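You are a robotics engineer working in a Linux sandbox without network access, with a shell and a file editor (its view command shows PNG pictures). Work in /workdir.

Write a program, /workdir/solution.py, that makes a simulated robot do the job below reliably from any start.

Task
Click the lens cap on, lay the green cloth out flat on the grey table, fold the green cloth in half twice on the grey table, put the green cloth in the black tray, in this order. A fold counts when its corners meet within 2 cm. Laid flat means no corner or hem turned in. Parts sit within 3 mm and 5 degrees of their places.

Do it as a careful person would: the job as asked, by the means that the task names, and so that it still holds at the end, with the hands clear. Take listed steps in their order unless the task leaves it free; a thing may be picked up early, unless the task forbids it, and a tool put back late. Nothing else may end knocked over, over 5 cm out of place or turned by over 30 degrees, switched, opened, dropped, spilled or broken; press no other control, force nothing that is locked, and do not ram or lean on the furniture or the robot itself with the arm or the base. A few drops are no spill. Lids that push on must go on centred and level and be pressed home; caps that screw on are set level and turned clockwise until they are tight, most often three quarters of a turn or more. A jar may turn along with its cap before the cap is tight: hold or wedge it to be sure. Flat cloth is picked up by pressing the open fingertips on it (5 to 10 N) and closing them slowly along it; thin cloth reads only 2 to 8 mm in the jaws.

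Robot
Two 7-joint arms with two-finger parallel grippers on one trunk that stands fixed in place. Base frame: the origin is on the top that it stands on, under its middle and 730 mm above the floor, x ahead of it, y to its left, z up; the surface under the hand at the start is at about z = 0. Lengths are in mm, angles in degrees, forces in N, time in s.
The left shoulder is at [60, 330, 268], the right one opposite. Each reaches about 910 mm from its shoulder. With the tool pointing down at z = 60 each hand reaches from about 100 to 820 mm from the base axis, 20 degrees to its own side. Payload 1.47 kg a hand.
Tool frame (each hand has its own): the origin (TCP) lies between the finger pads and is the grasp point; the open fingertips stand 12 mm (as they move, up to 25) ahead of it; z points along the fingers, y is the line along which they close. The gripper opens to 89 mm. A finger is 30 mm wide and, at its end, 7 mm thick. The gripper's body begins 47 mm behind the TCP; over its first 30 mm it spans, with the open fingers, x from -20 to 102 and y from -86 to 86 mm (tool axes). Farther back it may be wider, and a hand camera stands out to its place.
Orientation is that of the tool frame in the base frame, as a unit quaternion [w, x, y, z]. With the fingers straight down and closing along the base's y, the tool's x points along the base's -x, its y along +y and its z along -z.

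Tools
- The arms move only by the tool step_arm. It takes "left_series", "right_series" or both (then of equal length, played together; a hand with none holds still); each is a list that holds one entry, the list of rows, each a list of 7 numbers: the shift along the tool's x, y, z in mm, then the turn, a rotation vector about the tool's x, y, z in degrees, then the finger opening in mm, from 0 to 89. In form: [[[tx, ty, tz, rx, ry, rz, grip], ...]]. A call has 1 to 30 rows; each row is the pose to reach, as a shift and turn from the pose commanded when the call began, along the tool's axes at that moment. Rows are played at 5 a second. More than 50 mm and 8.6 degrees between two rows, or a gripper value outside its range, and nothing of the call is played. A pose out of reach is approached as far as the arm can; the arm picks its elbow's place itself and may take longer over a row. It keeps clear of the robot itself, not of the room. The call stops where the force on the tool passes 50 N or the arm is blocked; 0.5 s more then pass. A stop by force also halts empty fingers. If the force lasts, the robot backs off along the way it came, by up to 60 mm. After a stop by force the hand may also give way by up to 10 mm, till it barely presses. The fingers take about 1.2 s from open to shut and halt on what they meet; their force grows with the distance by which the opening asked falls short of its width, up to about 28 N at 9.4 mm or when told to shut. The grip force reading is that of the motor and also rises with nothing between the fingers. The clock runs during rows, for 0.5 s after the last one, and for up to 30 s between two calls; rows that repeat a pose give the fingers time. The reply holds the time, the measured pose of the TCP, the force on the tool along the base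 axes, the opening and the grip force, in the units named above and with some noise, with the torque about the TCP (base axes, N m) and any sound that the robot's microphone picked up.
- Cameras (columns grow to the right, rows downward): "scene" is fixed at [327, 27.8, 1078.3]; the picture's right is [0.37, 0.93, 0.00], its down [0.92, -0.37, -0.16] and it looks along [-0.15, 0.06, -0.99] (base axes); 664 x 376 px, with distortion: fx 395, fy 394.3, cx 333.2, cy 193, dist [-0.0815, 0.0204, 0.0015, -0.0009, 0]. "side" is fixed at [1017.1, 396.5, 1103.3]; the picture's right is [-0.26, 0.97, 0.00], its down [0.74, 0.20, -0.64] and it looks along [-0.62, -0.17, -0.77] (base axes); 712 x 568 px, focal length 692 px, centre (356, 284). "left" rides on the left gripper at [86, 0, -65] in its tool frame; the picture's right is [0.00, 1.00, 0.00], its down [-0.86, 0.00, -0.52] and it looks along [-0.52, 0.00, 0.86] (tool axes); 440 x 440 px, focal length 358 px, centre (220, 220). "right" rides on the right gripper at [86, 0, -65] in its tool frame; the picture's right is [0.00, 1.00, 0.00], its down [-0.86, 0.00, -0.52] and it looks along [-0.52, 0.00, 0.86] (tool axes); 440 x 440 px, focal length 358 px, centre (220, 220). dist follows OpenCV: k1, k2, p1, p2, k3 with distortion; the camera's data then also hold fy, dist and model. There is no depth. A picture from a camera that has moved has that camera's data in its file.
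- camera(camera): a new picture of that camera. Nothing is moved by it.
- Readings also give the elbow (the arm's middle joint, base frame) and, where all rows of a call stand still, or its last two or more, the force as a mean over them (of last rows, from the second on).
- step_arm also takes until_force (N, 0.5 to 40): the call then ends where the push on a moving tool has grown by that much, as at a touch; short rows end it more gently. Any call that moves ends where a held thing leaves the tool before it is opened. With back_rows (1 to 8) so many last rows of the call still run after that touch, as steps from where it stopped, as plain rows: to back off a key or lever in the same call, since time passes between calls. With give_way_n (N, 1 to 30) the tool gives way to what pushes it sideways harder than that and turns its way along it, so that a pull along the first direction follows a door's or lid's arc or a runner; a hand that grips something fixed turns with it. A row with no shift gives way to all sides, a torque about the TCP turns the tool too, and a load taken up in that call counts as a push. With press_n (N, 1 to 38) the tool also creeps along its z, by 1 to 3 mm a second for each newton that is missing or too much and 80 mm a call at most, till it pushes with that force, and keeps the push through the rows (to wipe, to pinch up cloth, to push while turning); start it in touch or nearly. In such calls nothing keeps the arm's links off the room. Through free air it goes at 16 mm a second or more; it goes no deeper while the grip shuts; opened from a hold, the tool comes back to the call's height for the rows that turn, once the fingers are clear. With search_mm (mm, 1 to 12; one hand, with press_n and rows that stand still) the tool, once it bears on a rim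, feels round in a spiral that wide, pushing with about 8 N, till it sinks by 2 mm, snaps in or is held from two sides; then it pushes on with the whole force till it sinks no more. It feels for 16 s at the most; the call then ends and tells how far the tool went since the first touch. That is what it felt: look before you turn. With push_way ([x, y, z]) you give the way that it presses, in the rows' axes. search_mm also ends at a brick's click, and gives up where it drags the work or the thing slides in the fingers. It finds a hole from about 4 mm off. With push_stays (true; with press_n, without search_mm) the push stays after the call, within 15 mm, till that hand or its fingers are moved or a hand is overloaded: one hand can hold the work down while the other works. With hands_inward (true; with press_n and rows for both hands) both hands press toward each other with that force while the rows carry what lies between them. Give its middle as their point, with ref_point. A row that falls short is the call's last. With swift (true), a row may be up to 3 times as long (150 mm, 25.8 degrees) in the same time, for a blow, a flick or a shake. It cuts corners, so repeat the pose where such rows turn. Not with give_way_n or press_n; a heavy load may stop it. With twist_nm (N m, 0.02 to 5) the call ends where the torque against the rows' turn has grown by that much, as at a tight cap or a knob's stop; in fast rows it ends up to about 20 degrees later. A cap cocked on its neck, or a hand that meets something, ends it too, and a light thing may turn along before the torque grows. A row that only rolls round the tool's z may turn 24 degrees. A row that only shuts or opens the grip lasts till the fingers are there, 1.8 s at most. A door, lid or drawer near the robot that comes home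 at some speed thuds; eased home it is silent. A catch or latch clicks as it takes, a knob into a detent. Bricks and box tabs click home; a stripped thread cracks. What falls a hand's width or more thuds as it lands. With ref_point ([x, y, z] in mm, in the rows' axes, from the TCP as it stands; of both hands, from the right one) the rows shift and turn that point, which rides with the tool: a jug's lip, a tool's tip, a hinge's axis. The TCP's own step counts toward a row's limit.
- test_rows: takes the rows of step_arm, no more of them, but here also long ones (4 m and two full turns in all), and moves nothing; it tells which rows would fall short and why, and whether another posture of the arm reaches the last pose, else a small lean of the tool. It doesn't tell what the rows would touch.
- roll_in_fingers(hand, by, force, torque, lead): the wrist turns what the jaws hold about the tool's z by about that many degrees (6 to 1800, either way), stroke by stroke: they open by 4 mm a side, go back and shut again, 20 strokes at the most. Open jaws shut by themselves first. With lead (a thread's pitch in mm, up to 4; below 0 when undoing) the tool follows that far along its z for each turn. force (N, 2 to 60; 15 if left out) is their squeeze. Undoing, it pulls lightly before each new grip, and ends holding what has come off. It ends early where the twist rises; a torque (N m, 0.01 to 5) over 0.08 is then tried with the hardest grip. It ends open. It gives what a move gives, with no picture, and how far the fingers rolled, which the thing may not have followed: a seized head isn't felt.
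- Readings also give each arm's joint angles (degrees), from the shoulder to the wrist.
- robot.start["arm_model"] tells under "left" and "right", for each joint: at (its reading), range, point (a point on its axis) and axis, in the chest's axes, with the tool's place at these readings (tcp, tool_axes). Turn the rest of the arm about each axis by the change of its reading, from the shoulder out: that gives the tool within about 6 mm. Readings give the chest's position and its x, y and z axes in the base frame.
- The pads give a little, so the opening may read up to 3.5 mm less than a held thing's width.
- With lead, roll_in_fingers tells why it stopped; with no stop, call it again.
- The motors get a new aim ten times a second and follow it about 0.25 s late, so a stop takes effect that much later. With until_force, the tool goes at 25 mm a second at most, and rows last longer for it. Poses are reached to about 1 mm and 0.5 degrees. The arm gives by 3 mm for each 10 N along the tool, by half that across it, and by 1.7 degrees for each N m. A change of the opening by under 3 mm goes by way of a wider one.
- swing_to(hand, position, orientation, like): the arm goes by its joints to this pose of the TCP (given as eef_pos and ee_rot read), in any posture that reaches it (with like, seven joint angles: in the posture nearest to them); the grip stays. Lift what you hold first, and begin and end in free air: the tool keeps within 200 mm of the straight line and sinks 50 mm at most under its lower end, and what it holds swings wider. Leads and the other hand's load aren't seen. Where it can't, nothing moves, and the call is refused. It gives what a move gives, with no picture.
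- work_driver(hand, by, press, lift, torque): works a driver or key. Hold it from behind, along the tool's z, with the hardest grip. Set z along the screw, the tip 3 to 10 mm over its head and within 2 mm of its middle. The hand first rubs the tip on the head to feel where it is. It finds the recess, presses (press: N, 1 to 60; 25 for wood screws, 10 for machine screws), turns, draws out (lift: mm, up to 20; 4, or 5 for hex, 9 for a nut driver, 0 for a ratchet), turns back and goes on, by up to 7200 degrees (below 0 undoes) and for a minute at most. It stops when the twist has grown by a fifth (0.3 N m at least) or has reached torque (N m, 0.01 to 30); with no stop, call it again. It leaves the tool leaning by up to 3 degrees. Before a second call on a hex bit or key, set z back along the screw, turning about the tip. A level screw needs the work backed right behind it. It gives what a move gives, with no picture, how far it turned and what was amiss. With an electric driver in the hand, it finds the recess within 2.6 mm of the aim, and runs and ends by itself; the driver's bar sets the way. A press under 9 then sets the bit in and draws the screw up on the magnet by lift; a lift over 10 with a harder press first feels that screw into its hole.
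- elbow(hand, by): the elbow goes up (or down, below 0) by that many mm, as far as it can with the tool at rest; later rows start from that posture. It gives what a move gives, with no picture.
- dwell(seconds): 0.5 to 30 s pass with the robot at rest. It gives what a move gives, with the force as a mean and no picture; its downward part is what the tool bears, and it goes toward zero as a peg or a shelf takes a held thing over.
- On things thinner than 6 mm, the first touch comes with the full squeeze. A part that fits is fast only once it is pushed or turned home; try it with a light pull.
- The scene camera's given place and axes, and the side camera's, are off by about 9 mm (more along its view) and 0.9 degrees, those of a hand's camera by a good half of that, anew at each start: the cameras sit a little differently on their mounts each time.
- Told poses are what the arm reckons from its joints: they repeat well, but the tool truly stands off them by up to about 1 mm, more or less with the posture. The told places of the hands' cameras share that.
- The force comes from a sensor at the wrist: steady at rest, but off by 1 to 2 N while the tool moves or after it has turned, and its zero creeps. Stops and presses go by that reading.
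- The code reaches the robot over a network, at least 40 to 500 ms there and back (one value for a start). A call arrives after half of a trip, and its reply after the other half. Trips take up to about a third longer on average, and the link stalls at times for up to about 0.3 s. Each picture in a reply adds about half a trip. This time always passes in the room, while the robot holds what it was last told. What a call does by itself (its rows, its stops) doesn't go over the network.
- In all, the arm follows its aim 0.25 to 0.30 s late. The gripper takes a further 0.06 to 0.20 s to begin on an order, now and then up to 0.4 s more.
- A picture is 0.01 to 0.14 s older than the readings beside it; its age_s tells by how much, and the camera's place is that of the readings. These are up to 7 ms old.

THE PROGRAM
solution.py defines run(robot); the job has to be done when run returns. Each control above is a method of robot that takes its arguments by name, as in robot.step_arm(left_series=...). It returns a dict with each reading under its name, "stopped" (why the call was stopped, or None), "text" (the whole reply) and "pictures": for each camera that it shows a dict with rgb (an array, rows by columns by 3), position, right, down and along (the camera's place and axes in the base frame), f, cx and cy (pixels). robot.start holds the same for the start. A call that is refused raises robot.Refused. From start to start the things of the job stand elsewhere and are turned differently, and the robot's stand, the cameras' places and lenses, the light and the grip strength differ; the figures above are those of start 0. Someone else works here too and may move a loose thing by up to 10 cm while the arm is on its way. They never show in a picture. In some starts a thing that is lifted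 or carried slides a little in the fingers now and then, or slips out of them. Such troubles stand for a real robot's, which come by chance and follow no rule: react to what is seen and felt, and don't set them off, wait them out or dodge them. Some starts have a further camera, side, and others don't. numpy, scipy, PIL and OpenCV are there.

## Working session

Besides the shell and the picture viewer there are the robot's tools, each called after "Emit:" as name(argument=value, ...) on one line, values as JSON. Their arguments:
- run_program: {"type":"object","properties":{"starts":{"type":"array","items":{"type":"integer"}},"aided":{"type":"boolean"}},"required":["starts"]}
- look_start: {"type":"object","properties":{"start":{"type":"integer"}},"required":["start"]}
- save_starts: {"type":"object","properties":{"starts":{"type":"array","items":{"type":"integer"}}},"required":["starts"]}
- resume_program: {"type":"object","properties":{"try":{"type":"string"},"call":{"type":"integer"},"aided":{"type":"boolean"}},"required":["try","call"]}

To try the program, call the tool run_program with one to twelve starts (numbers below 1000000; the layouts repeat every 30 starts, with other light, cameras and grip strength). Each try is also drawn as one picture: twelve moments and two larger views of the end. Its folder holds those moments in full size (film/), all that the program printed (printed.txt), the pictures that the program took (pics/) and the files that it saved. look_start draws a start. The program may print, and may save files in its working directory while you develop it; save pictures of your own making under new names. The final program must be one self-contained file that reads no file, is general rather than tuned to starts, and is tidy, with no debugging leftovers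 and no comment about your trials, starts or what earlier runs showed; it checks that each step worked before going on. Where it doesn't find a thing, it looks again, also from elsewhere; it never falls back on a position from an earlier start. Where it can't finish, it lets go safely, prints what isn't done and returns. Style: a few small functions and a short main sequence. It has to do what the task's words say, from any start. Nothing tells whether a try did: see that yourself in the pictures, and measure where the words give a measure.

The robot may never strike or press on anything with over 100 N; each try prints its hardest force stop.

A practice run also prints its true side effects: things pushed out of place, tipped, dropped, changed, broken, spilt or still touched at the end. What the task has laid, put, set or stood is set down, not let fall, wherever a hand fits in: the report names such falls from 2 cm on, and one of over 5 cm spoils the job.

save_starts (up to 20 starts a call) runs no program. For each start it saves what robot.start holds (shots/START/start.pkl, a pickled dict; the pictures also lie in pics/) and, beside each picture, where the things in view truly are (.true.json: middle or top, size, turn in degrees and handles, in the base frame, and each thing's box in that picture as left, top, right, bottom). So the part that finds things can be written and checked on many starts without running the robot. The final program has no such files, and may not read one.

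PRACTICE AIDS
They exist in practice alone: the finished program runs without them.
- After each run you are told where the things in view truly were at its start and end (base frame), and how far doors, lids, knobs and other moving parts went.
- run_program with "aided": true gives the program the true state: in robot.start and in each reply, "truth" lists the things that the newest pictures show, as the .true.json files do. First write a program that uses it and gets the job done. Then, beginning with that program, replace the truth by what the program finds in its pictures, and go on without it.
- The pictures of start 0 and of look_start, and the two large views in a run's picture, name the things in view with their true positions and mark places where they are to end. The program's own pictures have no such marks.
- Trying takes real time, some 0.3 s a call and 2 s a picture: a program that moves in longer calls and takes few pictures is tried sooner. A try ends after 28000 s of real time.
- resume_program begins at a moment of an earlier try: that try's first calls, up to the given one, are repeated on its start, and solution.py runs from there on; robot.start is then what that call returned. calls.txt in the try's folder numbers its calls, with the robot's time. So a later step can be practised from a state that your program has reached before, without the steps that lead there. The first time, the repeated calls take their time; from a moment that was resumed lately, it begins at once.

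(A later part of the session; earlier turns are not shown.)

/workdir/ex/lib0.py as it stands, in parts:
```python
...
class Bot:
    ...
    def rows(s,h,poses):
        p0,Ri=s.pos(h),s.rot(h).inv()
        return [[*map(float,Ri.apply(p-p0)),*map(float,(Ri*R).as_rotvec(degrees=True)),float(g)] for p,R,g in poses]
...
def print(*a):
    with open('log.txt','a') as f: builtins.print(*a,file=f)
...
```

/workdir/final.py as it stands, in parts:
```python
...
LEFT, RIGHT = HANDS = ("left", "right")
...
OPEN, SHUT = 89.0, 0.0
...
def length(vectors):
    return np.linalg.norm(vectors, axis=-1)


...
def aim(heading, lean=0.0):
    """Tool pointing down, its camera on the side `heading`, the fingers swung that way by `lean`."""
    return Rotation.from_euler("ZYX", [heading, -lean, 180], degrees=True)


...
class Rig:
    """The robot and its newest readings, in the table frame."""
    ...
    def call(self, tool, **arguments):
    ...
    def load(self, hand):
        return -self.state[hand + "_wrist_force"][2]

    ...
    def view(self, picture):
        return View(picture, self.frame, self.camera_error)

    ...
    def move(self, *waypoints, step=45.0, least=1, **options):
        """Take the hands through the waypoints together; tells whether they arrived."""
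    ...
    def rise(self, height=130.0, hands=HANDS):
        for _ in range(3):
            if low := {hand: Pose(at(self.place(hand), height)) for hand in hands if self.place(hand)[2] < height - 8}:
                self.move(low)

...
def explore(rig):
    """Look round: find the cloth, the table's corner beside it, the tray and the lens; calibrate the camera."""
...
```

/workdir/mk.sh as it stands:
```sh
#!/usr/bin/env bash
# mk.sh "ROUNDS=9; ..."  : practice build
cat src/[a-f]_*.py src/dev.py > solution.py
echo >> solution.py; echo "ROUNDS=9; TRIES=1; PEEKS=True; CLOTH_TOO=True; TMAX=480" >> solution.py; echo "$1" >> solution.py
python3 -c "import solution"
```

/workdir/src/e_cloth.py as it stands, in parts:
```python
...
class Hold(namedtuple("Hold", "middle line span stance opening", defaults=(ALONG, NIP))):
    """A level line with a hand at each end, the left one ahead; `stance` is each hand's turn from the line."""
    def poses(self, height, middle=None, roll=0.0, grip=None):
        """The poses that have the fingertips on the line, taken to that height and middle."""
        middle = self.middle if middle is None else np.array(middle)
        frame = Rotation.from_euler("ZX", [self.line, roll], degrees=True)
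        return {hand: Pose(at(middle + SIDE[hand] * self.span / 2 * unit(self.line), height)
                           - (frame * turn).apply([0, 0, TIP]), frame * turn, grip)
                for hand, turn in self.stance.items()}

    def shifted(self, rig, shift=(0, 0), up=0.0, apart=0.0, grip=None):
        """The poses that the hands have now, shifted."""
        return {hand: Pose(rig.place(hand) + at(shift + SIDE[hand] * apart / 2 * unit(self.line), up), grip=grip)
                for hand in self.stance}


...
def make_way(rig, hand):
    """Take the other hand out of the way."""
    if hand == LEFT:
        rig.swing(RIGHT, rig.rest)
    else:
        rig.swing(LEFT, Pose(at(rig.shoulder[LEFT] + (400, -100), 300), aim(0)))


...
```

Emit:
run_program(starts=[120,121,122,123,124,125,126,127,128,129,130,131])

```text
start 120: the program ran to its end; ended at 375 s after 192 calls; force stops 0; side effects: none; picture: runs/041_start120/film.png
truly, at the start (base frame, mm): camera lens middle [180.0, 265.0, 30.0], turned -104.0 degrees; lens cap middle [254.0, 322.0, 8.0], turned -72.0 degrees; green cloth middle [444.0, 239.0, 26.0], its own corners [[374.0, 211.0, 5.0], [444.0, 259.0, 5.0], [586.0, 252.0, 34.0], [368.0, 276.0, 5.0]], 26% lying open; cloth tray top [439.0, 202.0, 4.0], turned 44.0 degrees; black tray middle [439.0, 202.0, 15.0], turned 44.0 degrees
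truly, at the end (base frame, mm): camera lens middle [181.0, 265.0, 30.0], turned -104.0 degrees; lens cap middle [181.0, 265.0, 60.0], turned -113.0 degrees; green cloth middle [447.0, 224.0, 10.0], its own corners [[441.0, 120.0, 8.0], [441.0, 121.0, 10.0], [441.0, 121.0, 13.0], [446.0, 117.0, 5.0]], 26% lying open; grey table top [-7.0, 35.0, 0.0], turned 45.0 degrees; cloth tray top [437.0, 205.0, 4.0], turned 44.0 degrees

start 121: the program ran to its end; ended at 815 s after 379 calls; force stops 0; side effects: none; picture: runs/041_start121/film.png
truly, at the start (base frame, mm): camera lens middle [204.0, 321.0, 30.0], turned 68.0 degrees; lens cap middle [204.0, 513.0, 8.0], turned -152.0 degrees; green cloth middle [443.0, 241.0, 24.0], its own corners [[376.0, 219.0, 5.0], [454.0, 250.0, 5.0], [584.0, 273.0, 1.0], [360.0, 304.0, 5.0]], 27% lying open; grey table top [-7.0, 35.0, 0.0], turned 45.0 degrees; cloth tray top [409.0, 209.0, 4.0], turned 40.0 degrees; black tray middle [409.0, 209.0, 15.0], turned 40.0 degrees
truly, at the end (base frame, mm): camera lens middle [204.0, 322.0, 30.0], turned 68.0 degrees; lens cap middle [204.0, 322.0, 60.0], turned 146.0 degrees; green cloth middle [420.0, 231.0, 10.0], its own corners [[413.0, 126.0, 7.0], [409.0, 147.0, 12.0], [408.0, 131.0, 21.0], [416.0, 126.0, 5.0]], 26% lying open; grey table top [-7.0, 35.0, 0.0], turned 45.0 degrees; cloth tray top [408.0, 212.0, 4.0], turned 40.0 degrees
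Trying again: the left hand is held up
Trying again: the cloth didn't come along
Trying again: the cloth didn't come along
Trying again: the cloth didn't come along
Trying again: the hem is not flat in the fingers

start 122: the program ran to its end; ended at 594 s after 282 calls; force stops 0; side effects: none; picture: runs/041_start122/film.png
truly, at the start (base frame, mm): camera lens middle [137.0, 234.0, 30.0], turned 94.0 degrees; lens cap middle [374.0, 422.0, 8.0], turned -143.0 degrees; green cloth middle [446.0, 238.0, 25.0], its own corners [[374.0, 218.0, 5.0], [443.0, 260.0, 5.0], [595.0, 261.0, 5.0], [385.0, 235.0, 5.0]], 25% lying open; grey table top [-7.0, 35.0, 0.0], turned 45.0 degrees; cloth tray top [472.0, 227.0, 4.0], turned 45.0 degrees; black tray middle [472.0, 227.0, 15.0], turned 45.0 degrees
truly, at the end (base frame, mm): camera lens middle [137.0, 234.0, 30.0], turned 94.0 degrees; lens cap middle [137.0, 234.0, 60.0], turned 150.0 degrees; green cloth middle [482.0, 251.0, 8.0], its own corners [[491.0, 147.0, 18.0], [487.0, 148.0, 16.0], [484.0, 143.0, 9.0], [490.0, 143.0, 7.0]], 26% lying open; grey table top [-7.0, 35.0, 0.0], turned 45.0 degrees; cloth tray top [470.0, 230.0, 4.0], turned 45.0 degrees
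Trying again: the cloth didn't come along
Trying again: the cloth didn't come along
Trying again: the cloth didn't come along
Trying again: the cloth didn't come along

start 123: the program ran to its end; ended at 983 s after 413 calls; force stops 0; side effects: none; picture: runs/041_start123/film.png
truly, at the start (base frame, mm): camera lens middle [186.0, 83.0, 30.0], turned -47.0 degrees; lens cap middle [314.0, 503.0, 8.0], turned -145.0 degrees; green cloth middle [449.0, 235.0, 25.0], its own corners [[372.0, 208.0, 5.0], [446.0, 255.0, 5.0], [590.0, 257.0, 29.0], [398.0, 262.0, 5.0]], 22% lying open; grey table top [-7.0, 35.0, 0.0], turned 45.0 degrees; cloth tray top [438.0, 199.0, 4.0], turned 44.0 degrees; black tray middle [438.0, 199.0, 15.0], turned 44.0 degrees
truly, at the end (base frame, mm): camera lens middle [186.0, 83.0, 30.0], turned -47.0 degrees; lens cap middle [186.0, 83.0, 60.0], turned 118.0 degrees; green cloth middle [451.0, 220.0, 10.0], its own corners [[452.0, 117.0, 10.0], [449.0, 116.0, 9.0], [448.0, 115.0, 5.0], [461.0, 121.0, 14.0]], 25% lying open; grey table top [-7.0, 35.0, 0.0], turned 45.0 degrees; cloth tray top [438.0, 200.0, 4.0], turned 44.0 degrees
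Trying again: the cloth didn't come along
Trying again: the cloth didn't come along

start 124: the program ran to its end; ended at 346 s after 178 calls; force stops 0; side effects: none; picture: runs/041_start124/film.png
truly, at the start (base frame, mm): camera lens middle [246.0, 433.0, 30.0], turned 69.0 degrees; lens cap middle [188.0, 297.0, 8.0], turned 32.0 degrees; green cloth middle [453.0, 235.0, 29.0], its own corners [[377.0, 220.0, 5.0], [459.0, 240.0, 5.0], [584.0, 263.0, 1.0], [407.0, 258.0, 23.0]], 19% lying open; grey table top [-7.0, 35.0, 0.0], turned 45.0 degrees; cloth tray top [370.0, 137.0, 4.0], turned 52.0 degrees; black tray middle [370.0, 137.0, 15.0], turned 52.0 degrees
truly, at the end (base frame, mm): camera lens middle [246.0, 432.0, 30.0], turned 69.0 degrees; lens cap middle [246.0, 432.0, 60.0], turned 60.0 degrees; green cloth middle [382.0, 156.0, 10.0], its own corners [[401.0, 55.0, 10.0], [393.0, 50.0, 10.0], [396.0, 54.0, 6.0], [395.0, 57.0, 5.0]], 25% lying open; grey table top [-7.0, 35.0, 0.0], turned 45.0 degrees; cloth tray top [371.0, 138.0, 4.0], turned 52.0 degrees

start 125: the program ran to its end; ended at 393 s after 194 calls; force stops 0; side effects: none; picture: runs/041_start125/film.png
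truly, at the start (base frame, mm): camera lens middle [199.0, 173.0, 30.0], turned 38.0 degrees; lens cap middle [167.0, 408.0, 8.0], turned -7.0 degrees; green cloth middle [444.0, 237.0, 26.0], its own corners [[377.0, 218.0, 5.0], [452.0, 251.0, 5.0], [596.0, 280.0, 37.0], [368.0, 246.0, 5.0]], 26% lying open; grey table top [-7.0, 35.0, 0.0], turned 45.0 degrees; cloth tray top [436.0, 221.0, 4.0], turned 51.0 degrees; black tray middle [436.0, 221.0, 15.0], turned 51.0 degrees
truly, at the end (base frame, mm): camera lens middle [198.0, 174.0, 30.0], turned 38.0 degrees; lens cap middle [198.0, 174.0, 60.0], turned -94.0 degrees; green cloth middle [444.0, 246.0, 10.0], its own corners [[458.0, 142.0, 5.0], [451.0, 145.0, 14.0], [447.0, 140.0, 13.0], [453.0, 145.0, 9.0]], 26% lying open; grey table top [-7.0, 35.0, 0.0], turned 45.0 degrees; cloth tray top [436.0, 223.0, 4.0], turned 51.0 degrees

start 126: the program ran to its end; ended at 983 s after 410 calls; force stops 0; side effects: none; picture: runs/041_start126/film.png
truly, at the start (base frame, mm): camera lens middle [110.0, 231.0, 30.0], turned -78.0 degrees; lens cap middle [231.0, 375.0, 8.0], turned 38.0 degrees; green cloth middle [444.0, 234.0, 26.0], its own corners [[376.0, 217.0, 5.0], [449.0, 249.0, 5.0], [574.0, 266.0, 1.0], [383.0, 269.0, 5.0]], 21% lying open; grey table top [-7.0, 35.0, 0.0], turned 45.0 degrees; cloth tray top [415.0, 177.0, 4.0], turned 42.0 degrees; black tray middle [415.0, 177.0, 15.0], turned 42.0 degrees
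truly, at the end (base frame, mm): camera lens middle [110.0, 232.0, 30.0], turned -78.0 degrees; lens cap middle [110.0, 232.0, 60.0], turned -18.0 degrees; green cloth middle [423.0, 191.0, 10.0], its own corners [[418.0, 89.0, 18.0], [432.0, 87.0, 6.0], [424.0, 93.0, 25.0], [422.0, 91.0, 21.0]], 26% lying open; grey table top [-7.0, 35.0, 0.0], turned 45.0 degrees; cloth tray top [409.0, 177.0, 4.0], turned 42.0 degrees
Trying again: the fingers met something
Trying again: the cloth didn't come along
Trying again: the cloth didn't come along

start 127: the program ran to its end; ended at 357 s after 177 calls; force stops 0; side effects: none; picture: runs/041_start127/film.png
truly, at the start (base frame, mm): camera lens middle [171.0, 305.0, 30.0], turned -41.0 degrees; lens cap middle [273.0, 527.0, 8.0], turned 51.0 degrees; green cloth middle [458.0, 231.0, 25.0], its own corners [[367.0, 200.0, 5.0], [463.0, 249.0, 5.0], [588.0, 288.0, 1.0], [487.0, 166.0, 5.0]], 24% lying open; grey table top [-7.0, 35.0, 0.0], turned 45.0 degrees; cloth tray top [386.0, 167.0, 4.0], turned 42.0 degrees
truly, at the end (base frame, mm): camera lens middle [170.0, 305.0, 30.0], turned -41.0 degrees; lens cap middle [170.0, 305.0, 60.0], turned -4.0 degrees; green cloth middle [397.0, 183.0, 9.0], its own corners [[390.0, 82.0, 18.0], [390.0, 82.0, 16.0], [388.0, 80.0, 14.0], [398.0, 84.0, 10.0]], 26% lying open; grey table top [-7.0, 35.0, 0.0], turned 45.0 degrees; cloth tray top [383.0, 166.0, 4.0], turned 43.0 degrees

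start 128: the program ran to its end; ended at 413 s after 205 calls; force stops 0; side effects: none; picture: runs/041_start128/film.png
truly, at the start (base frame, mm): camera lens middle [260.0, 356.0, 30.0], turned -161.0 degrees; lens cap middle [309.0, 464.0, 8.0], turned -56.0 degrees; green cloth middle [450.0, 233.0, 26.0], its own corners [[360.0, 198.0, 5.0], [459.0, 242.0, 5.0], [585.0, 254.0, 35.0], [388.0, 267.0, 5.0]], 22% lying open; grey table top [-7.0, 35.0, 0.0], turned 45.0 degrees; cloth tray top [425.0, 212.0, 4.0], turned 33.0 degrees; black tray middle [425.0, 212.0, 15.0], turned 33.0 degrees
truly, at the end (base frame, mm): camera lens middle [259.0, 355.0, 30.0], turned -160.0 degrees; lens cap middle [259.0, 355.0, 60.0], turned -76.0 degrees; green cloth middle [436.0, 228.0, 9.0], its own corners [[406.0, 133.0, 15.0], [405.0, 132.0, 12.0], [412.0, 125.0, 12.0], [418.0, 125.0, 12.0]], 27% lying open; grey table top [-7.0, 35.0, 0.0], turned 45.0 degrees; cloth tray top [418.0, 213.0, 4.0], turned 33.0 degrees

start 129: the program ran to its end; ended at 1461 s after 618 calls; force stops 0; side effects: none; picture: runs/041_start129/film.png
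truly, at the start (base frame, mm): camera lens middle [154.0, 232.0, 30.0], turned -57.0 degrees; lens cap middle [249.0, 471.0, 8.0], turned -161.0 degrees; green cloth middle [450.0, 236.0, 26.0], its own corners [[372.0, 215.0, 5.0], [445.0, 259.0, 5.0], [589.0, 267.0, 14.0], [400.0, 263.0, 5.0]], 21% lying open; grey table top [-7.0, 35.0, 0.0], turned 45.0 degrees; cloth tray top [435.0, 194.0, 4.0], turned 51.0 degrees; black tray middle [435.0, 194.0, 15.0], turned 51.0 degrees
truly, at the end (base frame, mm): camera lens middle [155.0, 232.0, 30.0], turned -57.0 degrees; lens cap middle [155.0, 232.0, 60.0], turned 100.0 degrees; green cloth middle [442.0, 214.0, 11.0], its own corners [[460.0, 112.0, 9.0], [459.0, 113.0, 5.0], [454.0, 114.0, 16.0], [448.0, 111.0, 11.0]], 26% lying open; grey table top [-7.0, 35.0, 0.0], turned 45.0 degrees; cloth tray top [431.0, 195.0, 4.0], turned 51.0 degrees
Trying again: the cap is not in the fingers
Trying again: the cloth didn't come along
Trying again: the cloth doesn't lie neatly in the tray
Trying again: the cloth didn't come along
Trying again: the cloth didn't come along
Trying again: the cloth didn't come along

start 130: the program ran to its end; ended at 3955 s after 1852 calls; force stops 0; side effects: cloth tray was pushed out of place; picture: runs/041_start130/film.png
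truly, at the start (base frame, mm): camera lens middle [209.0, 336.0, 30.0], turned 54.0 degrees; lens cap middle [269.0, 408.0, 8.0], turned 105.0 degrees; green cloth middle [447.0, 239.0, 24.0], its own corners [[378.0, 220.0, 5.0], [447.0, 257.0, 5.0], [589.0, 248.0, 5.0], [379.0, 260.0, 5.0]], 26% lying open; grey table top [-7.0, 35.0, 0.0], turned 45.0 degrees; cloth tray top [474.0, 219.0, 4.0], turned 40.0 degrees; black tray middle [474.0, 219.0, 15.0], turned 40.0 degrees
truly, at the end (base frame, mm): camera lens middle [295.0, 310.0, 30.0], turned 51.0 degrees; lens cap middle [295.0, 310.0, 60.0], turned 30.0 degrees; green cloth middle [455.0, 192.0, 2.0], its own corners [[232.0, 190.0, 7.0], [457.0, -29.0, 4.0], [678.0, 195.0, 1.0], [450.0, 415.0, 1.0]], 100% lying open; grey table top [-7.0, 35.0, 0.0], turned 45.0 degrees; cloth tray top [250.0, -81.0, 4.0], turned 45.0 degrees; black tray middle [250.0, -81.0, 15.0], turned 45.0 degrees
Trying again: the lens is not where it was
Trying again: the cloth didn't come along
Trying again: the cloth didn't come along
Trying again: the cloth didn't come along
Trying again: the cloth won't lie flat
Trying again: the cloth won't lie flat
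Gave up, as the cloth won't lie flat. Not done: spread the cloth, fold it and put it in the tray; slide the tray back.

start 131: the program ran to its end; ended at 759 s after 365 calls; force stops 0; side effects: none; picture: runs/041_start131/film.png
truly, at the start (base frame, mm): camera lens middle [366.0, 466.0, 30.0], turned 75.0 degrees; lens cap middle [228.0, 355.0, 8.0], turned 101.0 degrees; green cloth middle [441.0, 233.0, 25.0], its own corners [[374.0, 208.0, 5.0], [456.0, 243.0, 5.0], [574.0, 253.0, 1.0], [365.0, 272.0, 5.0]], 21% lying open; grey table top [-7.0, 35.0, 0.0], turned 45.0 degrees; cloth tray top [421.0, 170.0, 4.0], turned 40.0 degrees; black tray middle [421.0, 170.0, 15.0], turned 40.0 degrees
truly, at the end (base frame, mm): camera lens middle [367.0, 466.0, 30.0], turned 75.0 degrees; lens cap middle [367.0, 466.0, 60.0], turned 130.0 degrees; green cloth middle [429.0, 192.0, 10.0], its own corners [[425.0, 84.0, 7.0], [417.0, 90.0, 7.0], [423.0, 88.0, 8.0], [426.0, 92.0, 11.0]], 26% lying open; grey table top [-7.0, 35.0, 0.0], turned 45.0 degrees; cloth tray top [417.0, 173.0, 4.0], turned 40.0 degrees
Trying again: the cloth didn't come along
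Trying again: the cloth didn't come along
Trying again: the cloth didn't come along
Trying again: the cloth didn't come along
Trying again: the cloth didn't come along
Trying again: the cloth didn't come along
```

```bash
cd /workdir; head -20 runs/041_start130/calls.txt; ls runs/041_start130/pics | wc -l; ls runs/041_start130/pics | tail -4; cat runs/041_start130/pics/004_left.json; cat runs/041_start130/printed.txt
```

```text
1 3.4 s swing_to
2 6.2 s swing_to
3 6.5 s camera
4 8.6 s swing_to
5 8.9 s camera
6 11.3 s step_arm
7 11.6 s camera
8 14.3 s step_arm
9 14.6 s camera
10 17.3 s step_arm
11 17.5 s camera
12 21.4 s swing_to
13 21.7 s camera
14 25.0 s step_arm
15 25.3 s camera
16 27.5 s swing_to
17 27.8 s camera
18 31.2 s step_arm
19 31.5 s camera
20 31.9 s test_rows
514
988_left.json
988_left.png
998_left.json
998_left.png
{"position": [418.4, 393.7, 593.2], "right": [0.1726, -0.985, 0.0032], "down": [-0.9261, -0.1611, 0.3414], "along": [-0.3357, -0.0619, -0.94], "f": 358.3, "cx": 220.0, "cy": 220.0, "age_s": 0.078}Trying again: the lens is not where it was
Trying again: the cloth didn't come along
Trying again: the cloth didn't come along
Trying again: the cloth didn't come along
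Trying again: the cloth won't lie flat
Trying again: the cloth won't lie flat
Gave up, as the cloth won't lie flat. Not done: spread the cloth, fold it and put it in the tray; slide the tray back.
```

View /workdir/runs/041_start130/film.png

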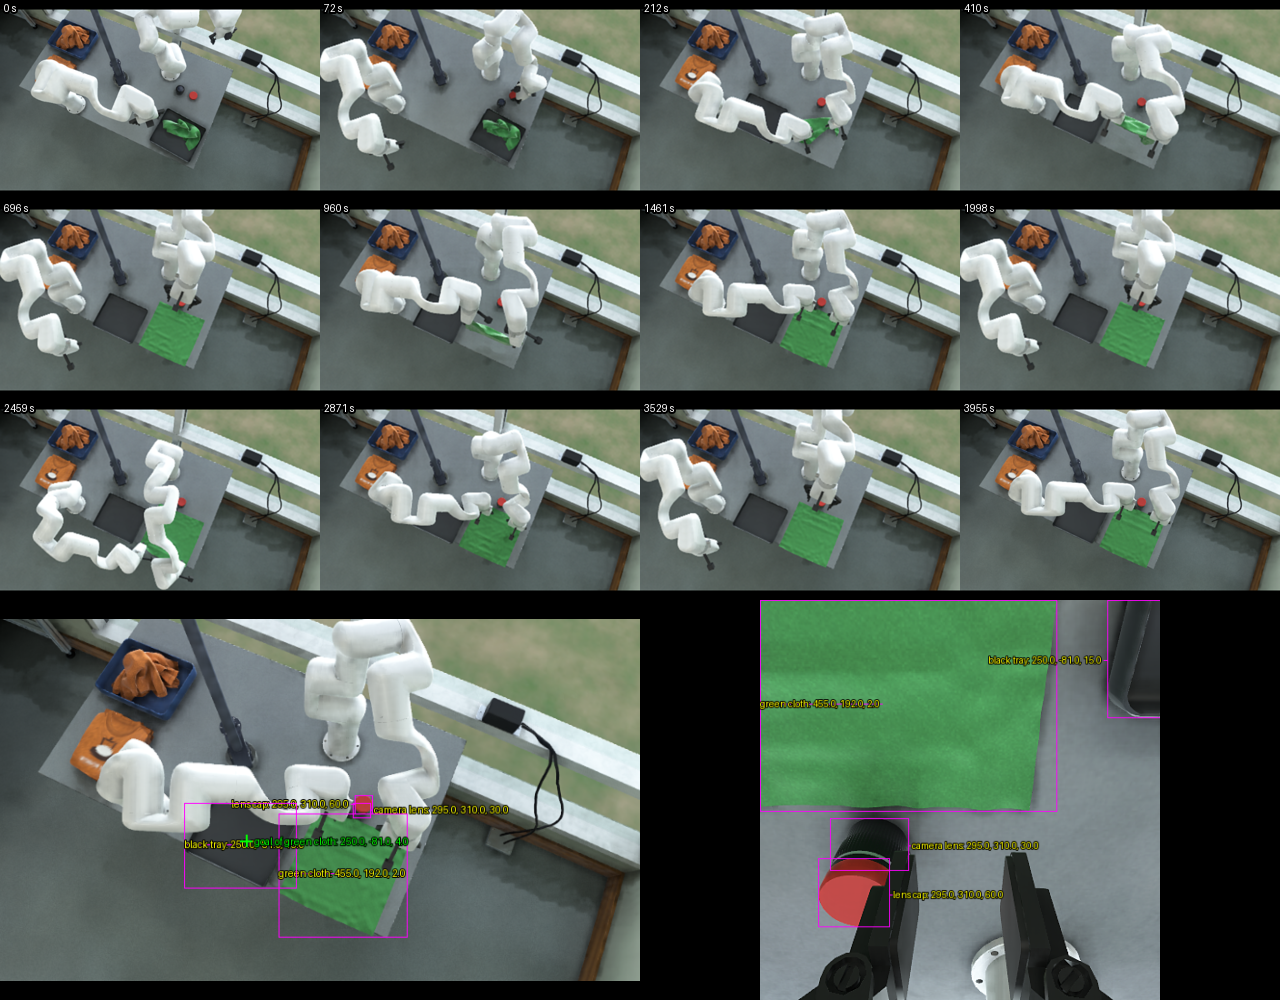

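```bash
cd /workdir && cat > mu.py <<'EOF'
# mu.py RUN START n : last n pictures of an unaided run, cropped round the cloth
import sys,glob,cv2,numpy as np,re
run=sys.argv[1]; n=int(sys.argv[3]); rows=[]
for st in sys.argv[2].split(','):
    fs=sorted(glob.glob(f'runs/{run}_start{st}/pics/*_left.png'),key=lambda f:int(re.search(r'(\d+)_left',f)[1]))
    fs=fs[-n:] if len(sys.argv)<5 else [f for f in fs if int(re.search(r'(\d+)_left',f)[1])<=int(sys.argv[4])][-n:]
    for f in fs:
        im=cv2.imread(f); b,g,r=np.moveaxis(im.astype(float),-1,0); m=cv2.erode(((g>1.3*r+3)&(g>1.2*b+3)).astype(np.uint8),np.ones((5,5)))
        if m.sum()>200:
            k,lab,stt,_=cv2.connectedComponentsWithStats(m); x,y,w,h,_=stt[1+np.argmax(stt[1:,4])]; s=max(w,h)+40
            im=cv2.getRectSubPix(im,(int(s),int(s)),(float(x+w/2),float(y+h/2)))
        im=cv2.resize(im,(300,300),interpolation=cv2.INTER_CUBIC); cv2.putText(im,st+' '+f.split('/')[-1][:-9],(4,16),0,.5,(0,255,255),1); rows.append(im)
C=6
while len(rows)%C: rows.append(np.zeros_like(rows[0]))
cv2.imwrite('v/a.png',np.vstack([np.hstack(rows[i:i+C]) for i in range(0,len(rows),C)]))
EOF
python3 mu.py 041 121,126 12
```

```text
(no output)
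```

View /workdir/v/a.png

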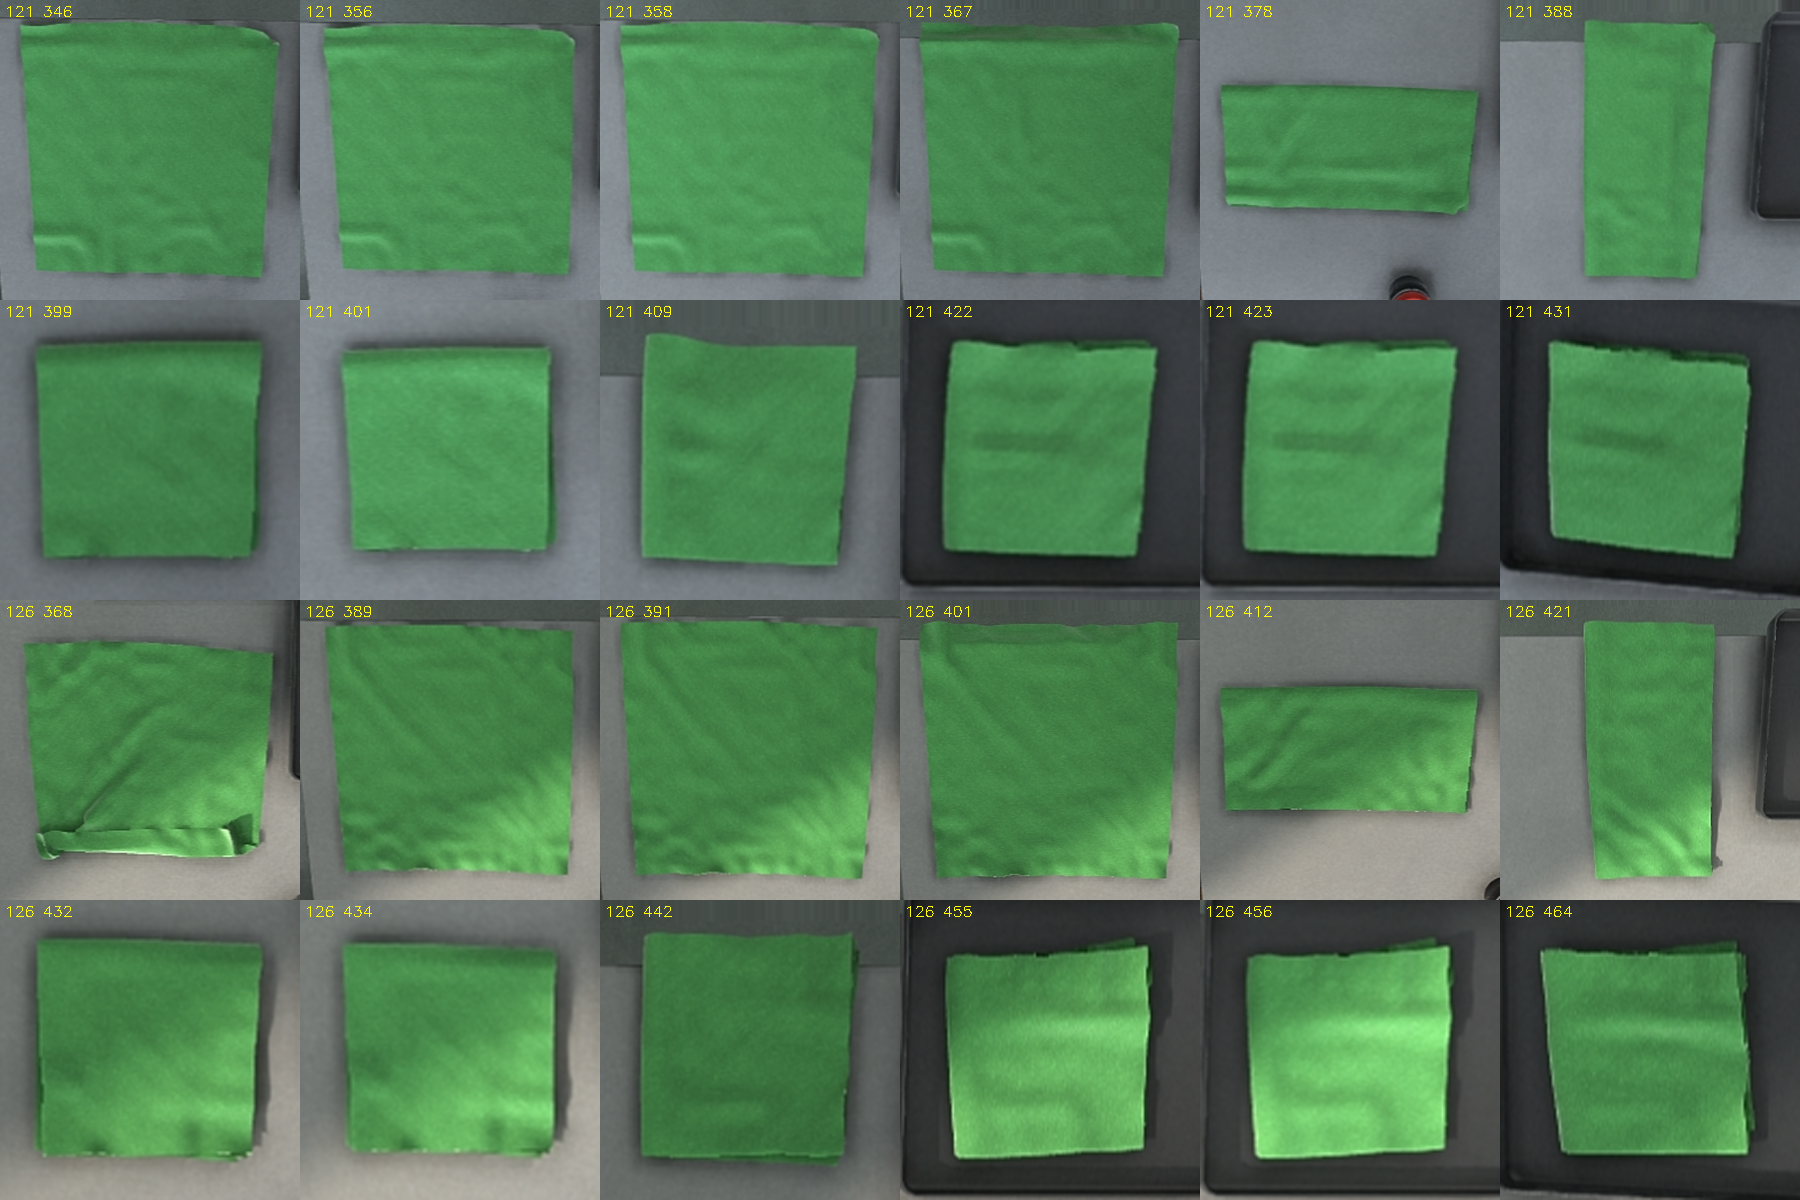

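```bash
cd /workdir && grep camera runs/041_start126/calls.txt | tail -12 | tr '\n' ';'; echo; grep camera runs/041_start121/calls.txt | tail -13 | tr '\n' ';'; echo; cat rs.sh; cat ex/f3.py; cat ex/f6.py; ls ex
```

```text
319 747.9 s camera;339 800.0 s camera;341 802.7 s camera;350 822.6 s camera;360 852.8 s camera;369 876.2 s camera;379 907.4 s camera;381 909.7 s camera;389 927.2 s camera;401 963.6 s camera;402 964.4 s camera;410 983.0 s camera;
297 629.6 s camera;299 632.1 s camera;308 647.7 s camera;310 650.2 s camera;319 668.8 s camera;329 698.9 s camera;338 719.7 s camera;348 747.5 s camera;350 749.5 s camera;358 765.9 s camera;370 798.5 s camera;371 799.1 s camera;379 815.0 s camera;
#!/usr/bin/env bash
# rs.sh RUN_startN ex/file.py : practice build for a resume; the file defines trial(rig, room)
bash mk.sh "$3"
python3 - "$1" "$2" <<'P'
import sys,re
t=open(f'runs/{sys.argv[1]}/log.txt').read()
err=[float(v) for v in re.search(r'# mount \[([^\]]*)\]',t)[1].split()][:6]
yaw,edge,end=map(float,re.search(r'# table (\S+) (\S+) (\S+)',t).groups())
open('solution.py','a').write(f'''
def _run(robot):
    rig=Rig(robot); rig.use_frame({yaw}); rig.camera_error=np.array({err})
    LOG('mount',rig.camera_error); LOG('table',{yaw},{edge},{end})
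    rig.grip={{h:(SHUT if rig.gap(h)<12 else rig.grip[h]) for h in HANDS}}
    try: rig.call('camera',camera='side'); SPY.start['pictures']={{'side':0}}
    except Setback: pass
    rig.call('camera',camera='scene')
    T=SPY.T; tray=T.get('black tray') or T['cloth tray']
    room=Room({edge},{end},at(rig.frame.apply(tray.get('centre') or tray['top']),tray['yaw']-{yaw}))
    room.tray_home=np.array([440.,-150,0]); room.lens=rig.frame.apply((T.get('camera lens') or dict(centre=[192,286,30]))['centre'])
    trial(rig,room)
'''+open(sys.argv[2]).read())
P
python3 -c "import solution"
def trial(rig,room):
    put_in_tray(rig,room,Cloth(overview(rig,room),11))
def trial(rig,room):
    put_in_tray(rig,room,fold_twice(rig,room,Cloth(overview(rig,room))))
cur.py
e1.py
e2.py
e3.py
e4.py
e5.py
e6.py
f1.py
f2.py
f3.py
f4.py
f5.py
f6.py
k1.py
k2.py
lib0.py
lib2.py
lib3.py
libc.py
m7.py
m8.py
s1.py
s2.py
s3.py
s4.py
```

```bash
cd /workdir && cat > ul.py <<'EOF'
# ul.py RUN_startN : replay explore on the saved pictures of an unaided run, write a log.txt stub
import sys,glob,json,re,cv2,numpy as np,final as S
d='runs/'+sys.argv[1]
fs=sorted(glob.glob(d+'/pics/*_left.png'),key=lambda f:int(re.search(r'(\d+)_left',f)[1]))[1:]
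def pic(f):
    p=json.load(open(f[:-3]+'json')); p['rgb']=cv2.imread(f)[...,::-1]; return p
class R: start={'left_finger_gap':88,'right_finger_gap':88}
rig=S.Rig(R); it=iter(fs); rig.look=lambda:rig.view(pic(next(it))); rig.swing=rig.go=lambda *a,**k:True
room=S.explore(rig)
t=f'# mount {rig.camera_error.round(2)}\n# table {-rig.ahead} {room.edge:.0f} {room.end:.0f}\n'; print(t); open(d+'/log.txt','w').write(t)
EOF
python3 ul.py 041_start126; python3 ul.py 041_start121
cat > ex/g1.py <<'EOF'
def trial(rig,room):
    def show(tag):
        rig.rise(100,[RIGHT]); rig.call('camera',camera=RIGHT); c=np.array(SPY.own()[0]); LOG('PAT',tag,c.tolist(),round(length(c[:,None]-c).max()),SPY.own()[2]); return c
    c=show('before'); p=c[:,:2].mean(0)
    make_way(rig,RIGHT)
    for off,force,rows in ((14,6,4),(14,20,15),(30,20,15),(5,30,25)):
        hold=Hold(p+off,0,0,{RIGHT:aim(0,10)},SHUT)
        rig.move(hold.poses(70,grip=SHUT),hold.poses(18),step=30)
        rig.move(hold.shifted(rig),least=rows,press_n=force)
        show((off,force,rows))
    hold=Hold(p+14,0,0,{RIGHT:aim(0,10)},SHUT)
    rig.move(hold.poses(70,grip=SHUT),hold.poses(18),step=30)
    rig.move(hold.shifted(rig),least=8,press_n=12); rig.call('dwell',seconds=25); show('dwell')
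    rig.call('dwell',seconds=15); show('later')
EOF
bash rs.sh 041_start126 ex/g1.py
```

```text
# mount [-1.76  2.48  3.27  0.02 -0.1   0.26]
# table 44.75 -322 652

# mount [-2.28  0.93 -2.35  0.41  0.06  0.51]
# table 45.0 -327 654
```

Emit:
resume_program(try="041_start126", call=401, aided=true)

```text
start 126: the program ran to its end; ended at 1052 s after 30 calls; force stops 0; side effects: cloth tray was pushed out of place; picture: runs/042_start126/film.png
truly, at the start (base frame, mm): camera lens middle [110.0, 231.0, 30.0], turned -78.0 degrees; lens cap middle [231.0, 375.0, 8.0], turned 38.0 degrees; green cloth middle [444.0, 234.0, 26.0], its own corners [[376.0, 217.0, 5.0], [449.0, 249.0, 5.0], [574.0, 266.0, 1.0], [383.0, 269.0, 5.0]], 21% lying open; grey table top [-7.0, 35.0, 0.0], turned 45.0 degrees; cloth tray top [415.0, 177.0, 4.0], turned 42.0 degrees; black tray middle [415.0, 177.0, 15.0], turned 42.0 degrees
truly, at the end (base frame, mm): camera lens middle [110.0, 232.0, 30.0], turned -78.0 degrees; lens cap middle [110.0, 232.0, 60.0], turned -18.0 degrees; green cloth middle [264.0, -57.0, 9.0], its own corners [[271.0, -162.0, 10.0], [285.0, -163.0, 5.0], [282.0, -156.0, 17.0], [275.0, -159.0, 12.0]], 26% lying open; grey table top [-7.0, 35.0, 0.0], turned 45.0 degrees; cloth tray top [246.0, -77.0, 4.0], turned 46.0 degrees; black tray middle [246.0, -77.0, 15.0], turned 46.0 degrees
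```

```bash
cd /workdir; cut -c1-150 runs/042*/log.txt
```

```text
# mount [-1.76  2.48  3.27  0.02 -0.1   0.26]
# table 44.75 -322.0 652.0
1 cam side
2 cam scene
3 cam right
# PAT before [[63, -301, 20], [73, -312, 5], [70, -301, 28], [66, -301, 23]] 26 28.0
4 [6s t=968.1] left [675.6, 89.5, 300.1] F [-0.4, -0.2, -0.4] T [0.03, -0.07, 0.01] gap 88.8 0.1 q [-40, -13, 8, 118, 2, 75, 12] E [261, 185, 565] {'h
5 [10s t=971.6] right [75.8, -290.8, 41.8] F [0.2, -0.1, 0.1] T [0.01, 0.03, 0.0] gap 0.0 23.2 q [34, -20, 14, 177, 18, 13, -15] E [-237, -254, 561] 
6 [16s t=973.4] right [77.2, -290.2, 34.3] F [-0.4, -0.1, 2.0] T [0.04, 0.01, -0.01] gap 0.0 22.6 q [34, -16, 13, 177, 19, 10, -15] E [-222, -258, 564
7 [21s t=974.8] right [76.4, -290.4, 99.0] F [0.1, -0.8, -0.2] T [0.13, -0.0, 0.0] gap 0.0 22.7 q [32, -38, 14, 175, 16, 33, -13] E [-323, -233, 531] 
8 cam right
# PAT (14, 6, 4) [[63, -302, 10], [72, -315, 5], [71, -305, 17], [66, -304, 12]] 17 24.0
9 [23s t=976.9] right [76.5, -290.1, 42.1] F [-0.1, -0.3, -0.2] T [0.02, -0.02, 0.0] gap 0.0 22.8 q [35, -20, 13, 177, 19, 12, -15] E [-237, -255, 561
10 [39s t=980.8] right [83.9, -291.0, 33.7] F [1.6, 0.2, 10.5] T [0.08, 0.1, 0.0] gap 0.0 22.2 q [35, -14, 13, 176, 20, 8, -16] E [-212, -260, 565] {'
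11 [43s t=982.1] right [79.8, -290.7, 91.9] F [0.4, -0.4, 0.4] T [0.04, 0.06, 0.0] gap 0.0 22.8 q [32, -35, 14, 175, 16, 30, -14] E [-311, -236, 538] 
12 [44s t=983.2] right [80.4, -290.7, 99.5] F [-0.0, -0.4, 0.2] T [0.06, 0.01, 0.0] gap 0.0 22.6 q [32, -37, 14, 174, 16, 32, -14] E [-319, -234, 534]
13 cam right
# PAT (14, 20, 15) [[69, -305, 10], [78, -317, 5], [79, -308, 16], [74, -307, 12]] 16 24.0
14 [47s t=985.3] right [91.9, -273.9, 42.2] F [-0.3, -0.8, 0.2] T [0.11, -0.03, 0.02] gap 0.0 23.1 q [34, -16, 17, 174, 19, 12, -12] E [-221, -255, 56
15 [69s t=989.2] right [99.4, -274.2, 34.3] F [1.7, 1.0, 19.1] T [0.17, 0.1, -0.01] gap 0.0 22.9 q [34, -12, 17, 173, 18, 8, -12] E [-199, -258, 565] 
16 [77s t=990.7] right [95.0, -274.1, 91.8] F [0.1, -0.4, -0.1] T [0.05, 0.02, 0.0] gap 0.0 22.3 q [33, -30, 16, 172, 17, 28, -10] E [-291, -240, 546]
17 [78s t=991.8] right [95.0, -274.1, 100.2] F [0.4, -0.1, -0.2] T [0.0, 0.04, -0.01] gap 0.0 22.7 q [33, -33, 16, 172, 16, 30, -10] E [-301, -238, 54
18 cam right
# PAT (30, 20, 15) [[70, -306, 11], [78, -317, 5], [81, -309, 19], [76, -308, 14]] 16 21.0
19 [81s t=994.1] right [67.9, -299.2, 41.7] F [0.2, -0.2, 0.2] T [0.01, 0.03, -0.01] gap 0.0 22.4 q [34, -21, 12, 179, 18, 13, -17] E [-247, -254, 560
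20 [105s t=1000.0] right [75.1, -299.0, 30.4] F [-5.3, 5.2, 28.9] T [0.23, 0.25, -0.05] gap 0.0 22.5 q [36, -15, 10, 178, 20, 7, -18] E [-216, -262, 5
21 [109s t=1001.4] right [72.1, -298.5, 88.8] F [0.1, -0.1, -0.1] T [0.01, -0.01, 0.0] gap 0.0 22.7 q [32, -36, 13, 177, 16, 30, -15] E [-317, -234, 5
22 [110s t=1002.5] right [71.1, -299.1, 100.5] F [0.3, -0.0, -0.2] T [0.0, 0.04, -0.01] gap 0.0 22.6 q [31, -40, 12, 176, 15, 34, -15] E [-332, -230, 
23 cam right
# PAT (5, 30, 25) [[75, -305, 10], [83, -317, 5], [86, -308, 17], [80, -308, 12]] 15 21.0
24 [113s t=1004.7] right [77.4, -289.6, 42.3] F [-0.0, -0.3, 0.2] T [0.04, 0.01, 0.0] gap 0.0 23.0 q [35, -19, 13, 177, 19, 13, -15] E [-237, -255, 56
25 [120s t=1007.2] right [81.8, -290.4, 31.6] F [-0.6, -0.8, 10.3] T [0.03, 0.04, 0.0] gap 0.0 22.8 q [36, -14, 12, 176, 20, 8, -16] E [-211, -262, 56
27 [213s t=1034.4] right [79.5, -289.8, 95.2] F [0.1, -0.4, -0.3] T [0.05, 0.02, -0.02] gap 0.0 22.6 q [32, -36, 13, 175, 16, 31, -14] E [-315, -235, 
28 cam right
# PAT dwell [[77, -306, 10], [86, -317, 5], [89, -310, 17], [82, -307, 12]] 15 21.0
30 cam right
# PAT later [[77, -306, 10], [86, -317, 5], [89, -310, 17], [82, -307, 12]] 15 21.0
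```

```bash
cd /workdir && cat > mz.py <<'EOF'
# mz.py RUN_startN pic:corner,... zoom on a corner (tr, br, tl, bl)
import sys,cv2,numpy as np
rows=[]
for a in sys.argv[2].split(','):
    n,c=a.split(':'); im=cv2.imread(f'runs/{sys.argv[1]}/pics/{n}_left.png'); b,g,r=np.moveaxis(im.astype(float),-1,0); m=cv2.erode(((g>1.3*r+3)&(g>1.2*b+3)).astype(np.uint8),np.ones((5,5)))
    k,lab,stt,_=cv2.connectedComponentsWithStats(m); P=np.argwhere(lab==1+np.argmax(stt[1:,4]))[:,::-1]
    w=np.array([1 if c[1]=='r' else -1,1 if c[0]=='b' else -1]); p=P[np.argmax(P@w)]-12*w
    im=cv2.resize(cv2.getRectSubPix(im,(60,60),(float(p[0]),float(p[1]))),(300,300),interpolation=cv2.INTER_CUBIC); cv2.putText(im,a,(4,16),0,.5,(0,255,255),1); rows.append(im)
C=4
while len(rows)%C: rows.append(np.zeros_like(rows[0]))
cv2.imwrite('v/a.png',np.vstack([np.hstack(rows[i:i+C]) for i in range(0,len(rows),C)]))
EOF
python3 mz.py 041_start121 346:tr,358:tr,367:tr,378:br,388:tr,399:br,409:tr,431:tr; sed -n 298,311p runs/041_start121/calls.txt; grep -h "iron" runs/0{3,4}*/log.txt | wc -l; for f in runs/0{3,4}*/log.txt; do grep CLOTH $f | grep -A1 " iron " | sed "s|^|${f:5:12} |" | cut -c1-150; done
```

```text
298 631.9 s swing_to
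299 632.1 s camera
300 635.1 s step_arm
301 636.7 s step_arm
302 638.5 s step_arm
303 641.3 s step_arm
304 642.7 s step_arm
305 643.7 s step_arm
306 645.9 s swing_to
307 647.5 s step_arm
308 647.7 s camera
309 650.0 s swing_to
310 650.2 s camera
311 654.1 s step_arm
12
031_start45/ CLOTH 281 t=523 iron sp 1.01 | ([[601, -308, 16], [611, -3, 1], [301, 1, 2], [298, -315, 1]], 0.97, 16.0) 
031_start45/ CLOTH 292 t=541 flat sp 1.01 | ([[612, -317, 11], [614, -6, 1], [301, -1, 2], [302, -317, 1]], 0.97, 11.0) 
031_start50/ CLOTH 173 t=366 iron sp 0.96 | ([[613, -25, 17], [590, -328, 8], [283, -301, 1], [332, -25, 29]], 0.93, 29.0) 
031_start50/ CLOTH 185 t=389 flat sp 0.99 | ([[610, -10, 12], [583, -316, 8], [278, -293, 1], [304, 8, 13]], 0.97, 18.0) 
034_start57/ CLOTH 195 t=361 iron sp 1.00 | ([[612, -6, 1], [601, -300, 19], [297, -314, 1], [307, -4, 18]], 0.97, 19.0) 
034_start57/ CLOTH 206 t=381 flat sp 1.01 | ([[619, -12, 1], [614, -318, 18], [301, -320, 1], [311, -8, 18]], 0.99, 18.0) 
039_start74/ CLOTH 94 t=169 iron sp 0.99 | ([[279, -303, 1], [302, -2, 15], [605, -18, 15], [591, -317, 1]], 0.97, 15.0) 
039_start74/ CLOTH 105 t=184 flat sp 1.00 | ([[280, -303, 1], [302, -2, 15], [612, -6, 10], [591, -317, 1]], 0.98, 15.0) 
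039_start87/ CLOTH 164 t=295 iron sp 1.00 | ([[603, -6, 21], [299, 4, 1], [311, -313, 1], [606, -291, 1]], 0.98, 21.0) 
039_start87/ CLOTH 180 t=323 comb 3.29 310 sp 1.00 | ([[616, 8, 15], [305, 0, 1], [320, -315, 1], [606, -286, 1]], 0.99, 15.0) 
039_start87/ CLOTH 192 t=346 iron sp 1.01 | ([[609, -9, 16], [298, -2, 1], [298, -319, 1], [585, -303, 1]], 1.0, 16.0) 
039_start87/ CLOTH 203 t=364 comb 3.12 312 sp 0.92 | ([[638, -47, 16], [326, -53, 1], [344, -332, -36], [631, -332, -15]], 0.93, 16.0) 
039_start87/ CLOTH 215 t=387 iron sp 1.01 | ([[609, -8, 16], [296, -1, 1], [300, -318, 1], [585, -301, 1]], 1.0, 16.0) 
039_start87/ CLOTH 226 t=405 comb 3.20 313 sp 0.93 | ([[638, -45, 16], [325, -52, 1], [345, -334, -35], [629, -332, -14]], 0.94, 16.0) 
039_start87/ CLOTH 238 t=426 iron sp 1.01 | ([[609, -4, 16], [297, 0, 1], [303, -317, 1], [588, -297, 1]], 1.0, 16.0) 
039_start87/ CLOTH 249 t=444 comb 3.47 312 sp 1.01 | ([[617, -13, 16], [305, -11, 1], [311, -327, 1], [597, -304, 1]], 0.99, 16.0) 
039_start87/ CLOTH 261 t=467 iron sp 1.01 | ([[610, -8, 16], [297, -1, 1], [301, -318, 1], [586, -301, 1]], 1.0, 16.0) 
039_start87/ CLOTH 272 t=486 comb 3.63 310 sp 1.01 | ([[614, -13, 16], [301, -6, 1], [304, -321, 1], [589, -301, 1]], 0.99, 16.0) 
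039_start87/ CLOTH 284 t=510 iron sp 1.01 | ([[610, -10, 16], [298, -2, 1], [301, -319, 1], [598, -314, 1]], 0.99, 19.0) 
039_start87/ CLOTH 295 t=529 flat sp 1.01 | ([[612, -13, 16], [301, -6, 1], [303, -322, 1], [613, -319, 1]], 0.99, 16.0) 
040_start70/ CLOTH 215 t=375 iron sp 1.01 | ([[609, -18, 15], [303, 0, 4], [300, -317, 3], [614, -312, 1]], 0.99, 15.0) 
040_start70/ CLOTH 226 t=391 flat sp 1.01 | ([[616, -4, 15], [303, 0, 5], [301, -315, 3], [615, -313, 1]], 0.99, 15.0) 
040_start71/ CLOTH 211 t=392 iron sp 1.01 | ([[607, -320, 7], [291, -308, 3], [300, -6, 14], [601, -16, 8]], 0.98, 14.0) 
040_start71/ CLOTH 222 t=409 flat sp 1.01 | ([[608, -318, 8], [293, -309, 3], [299, -5, 14], [610, -7, 12]], 0.98, 14.0) 
```

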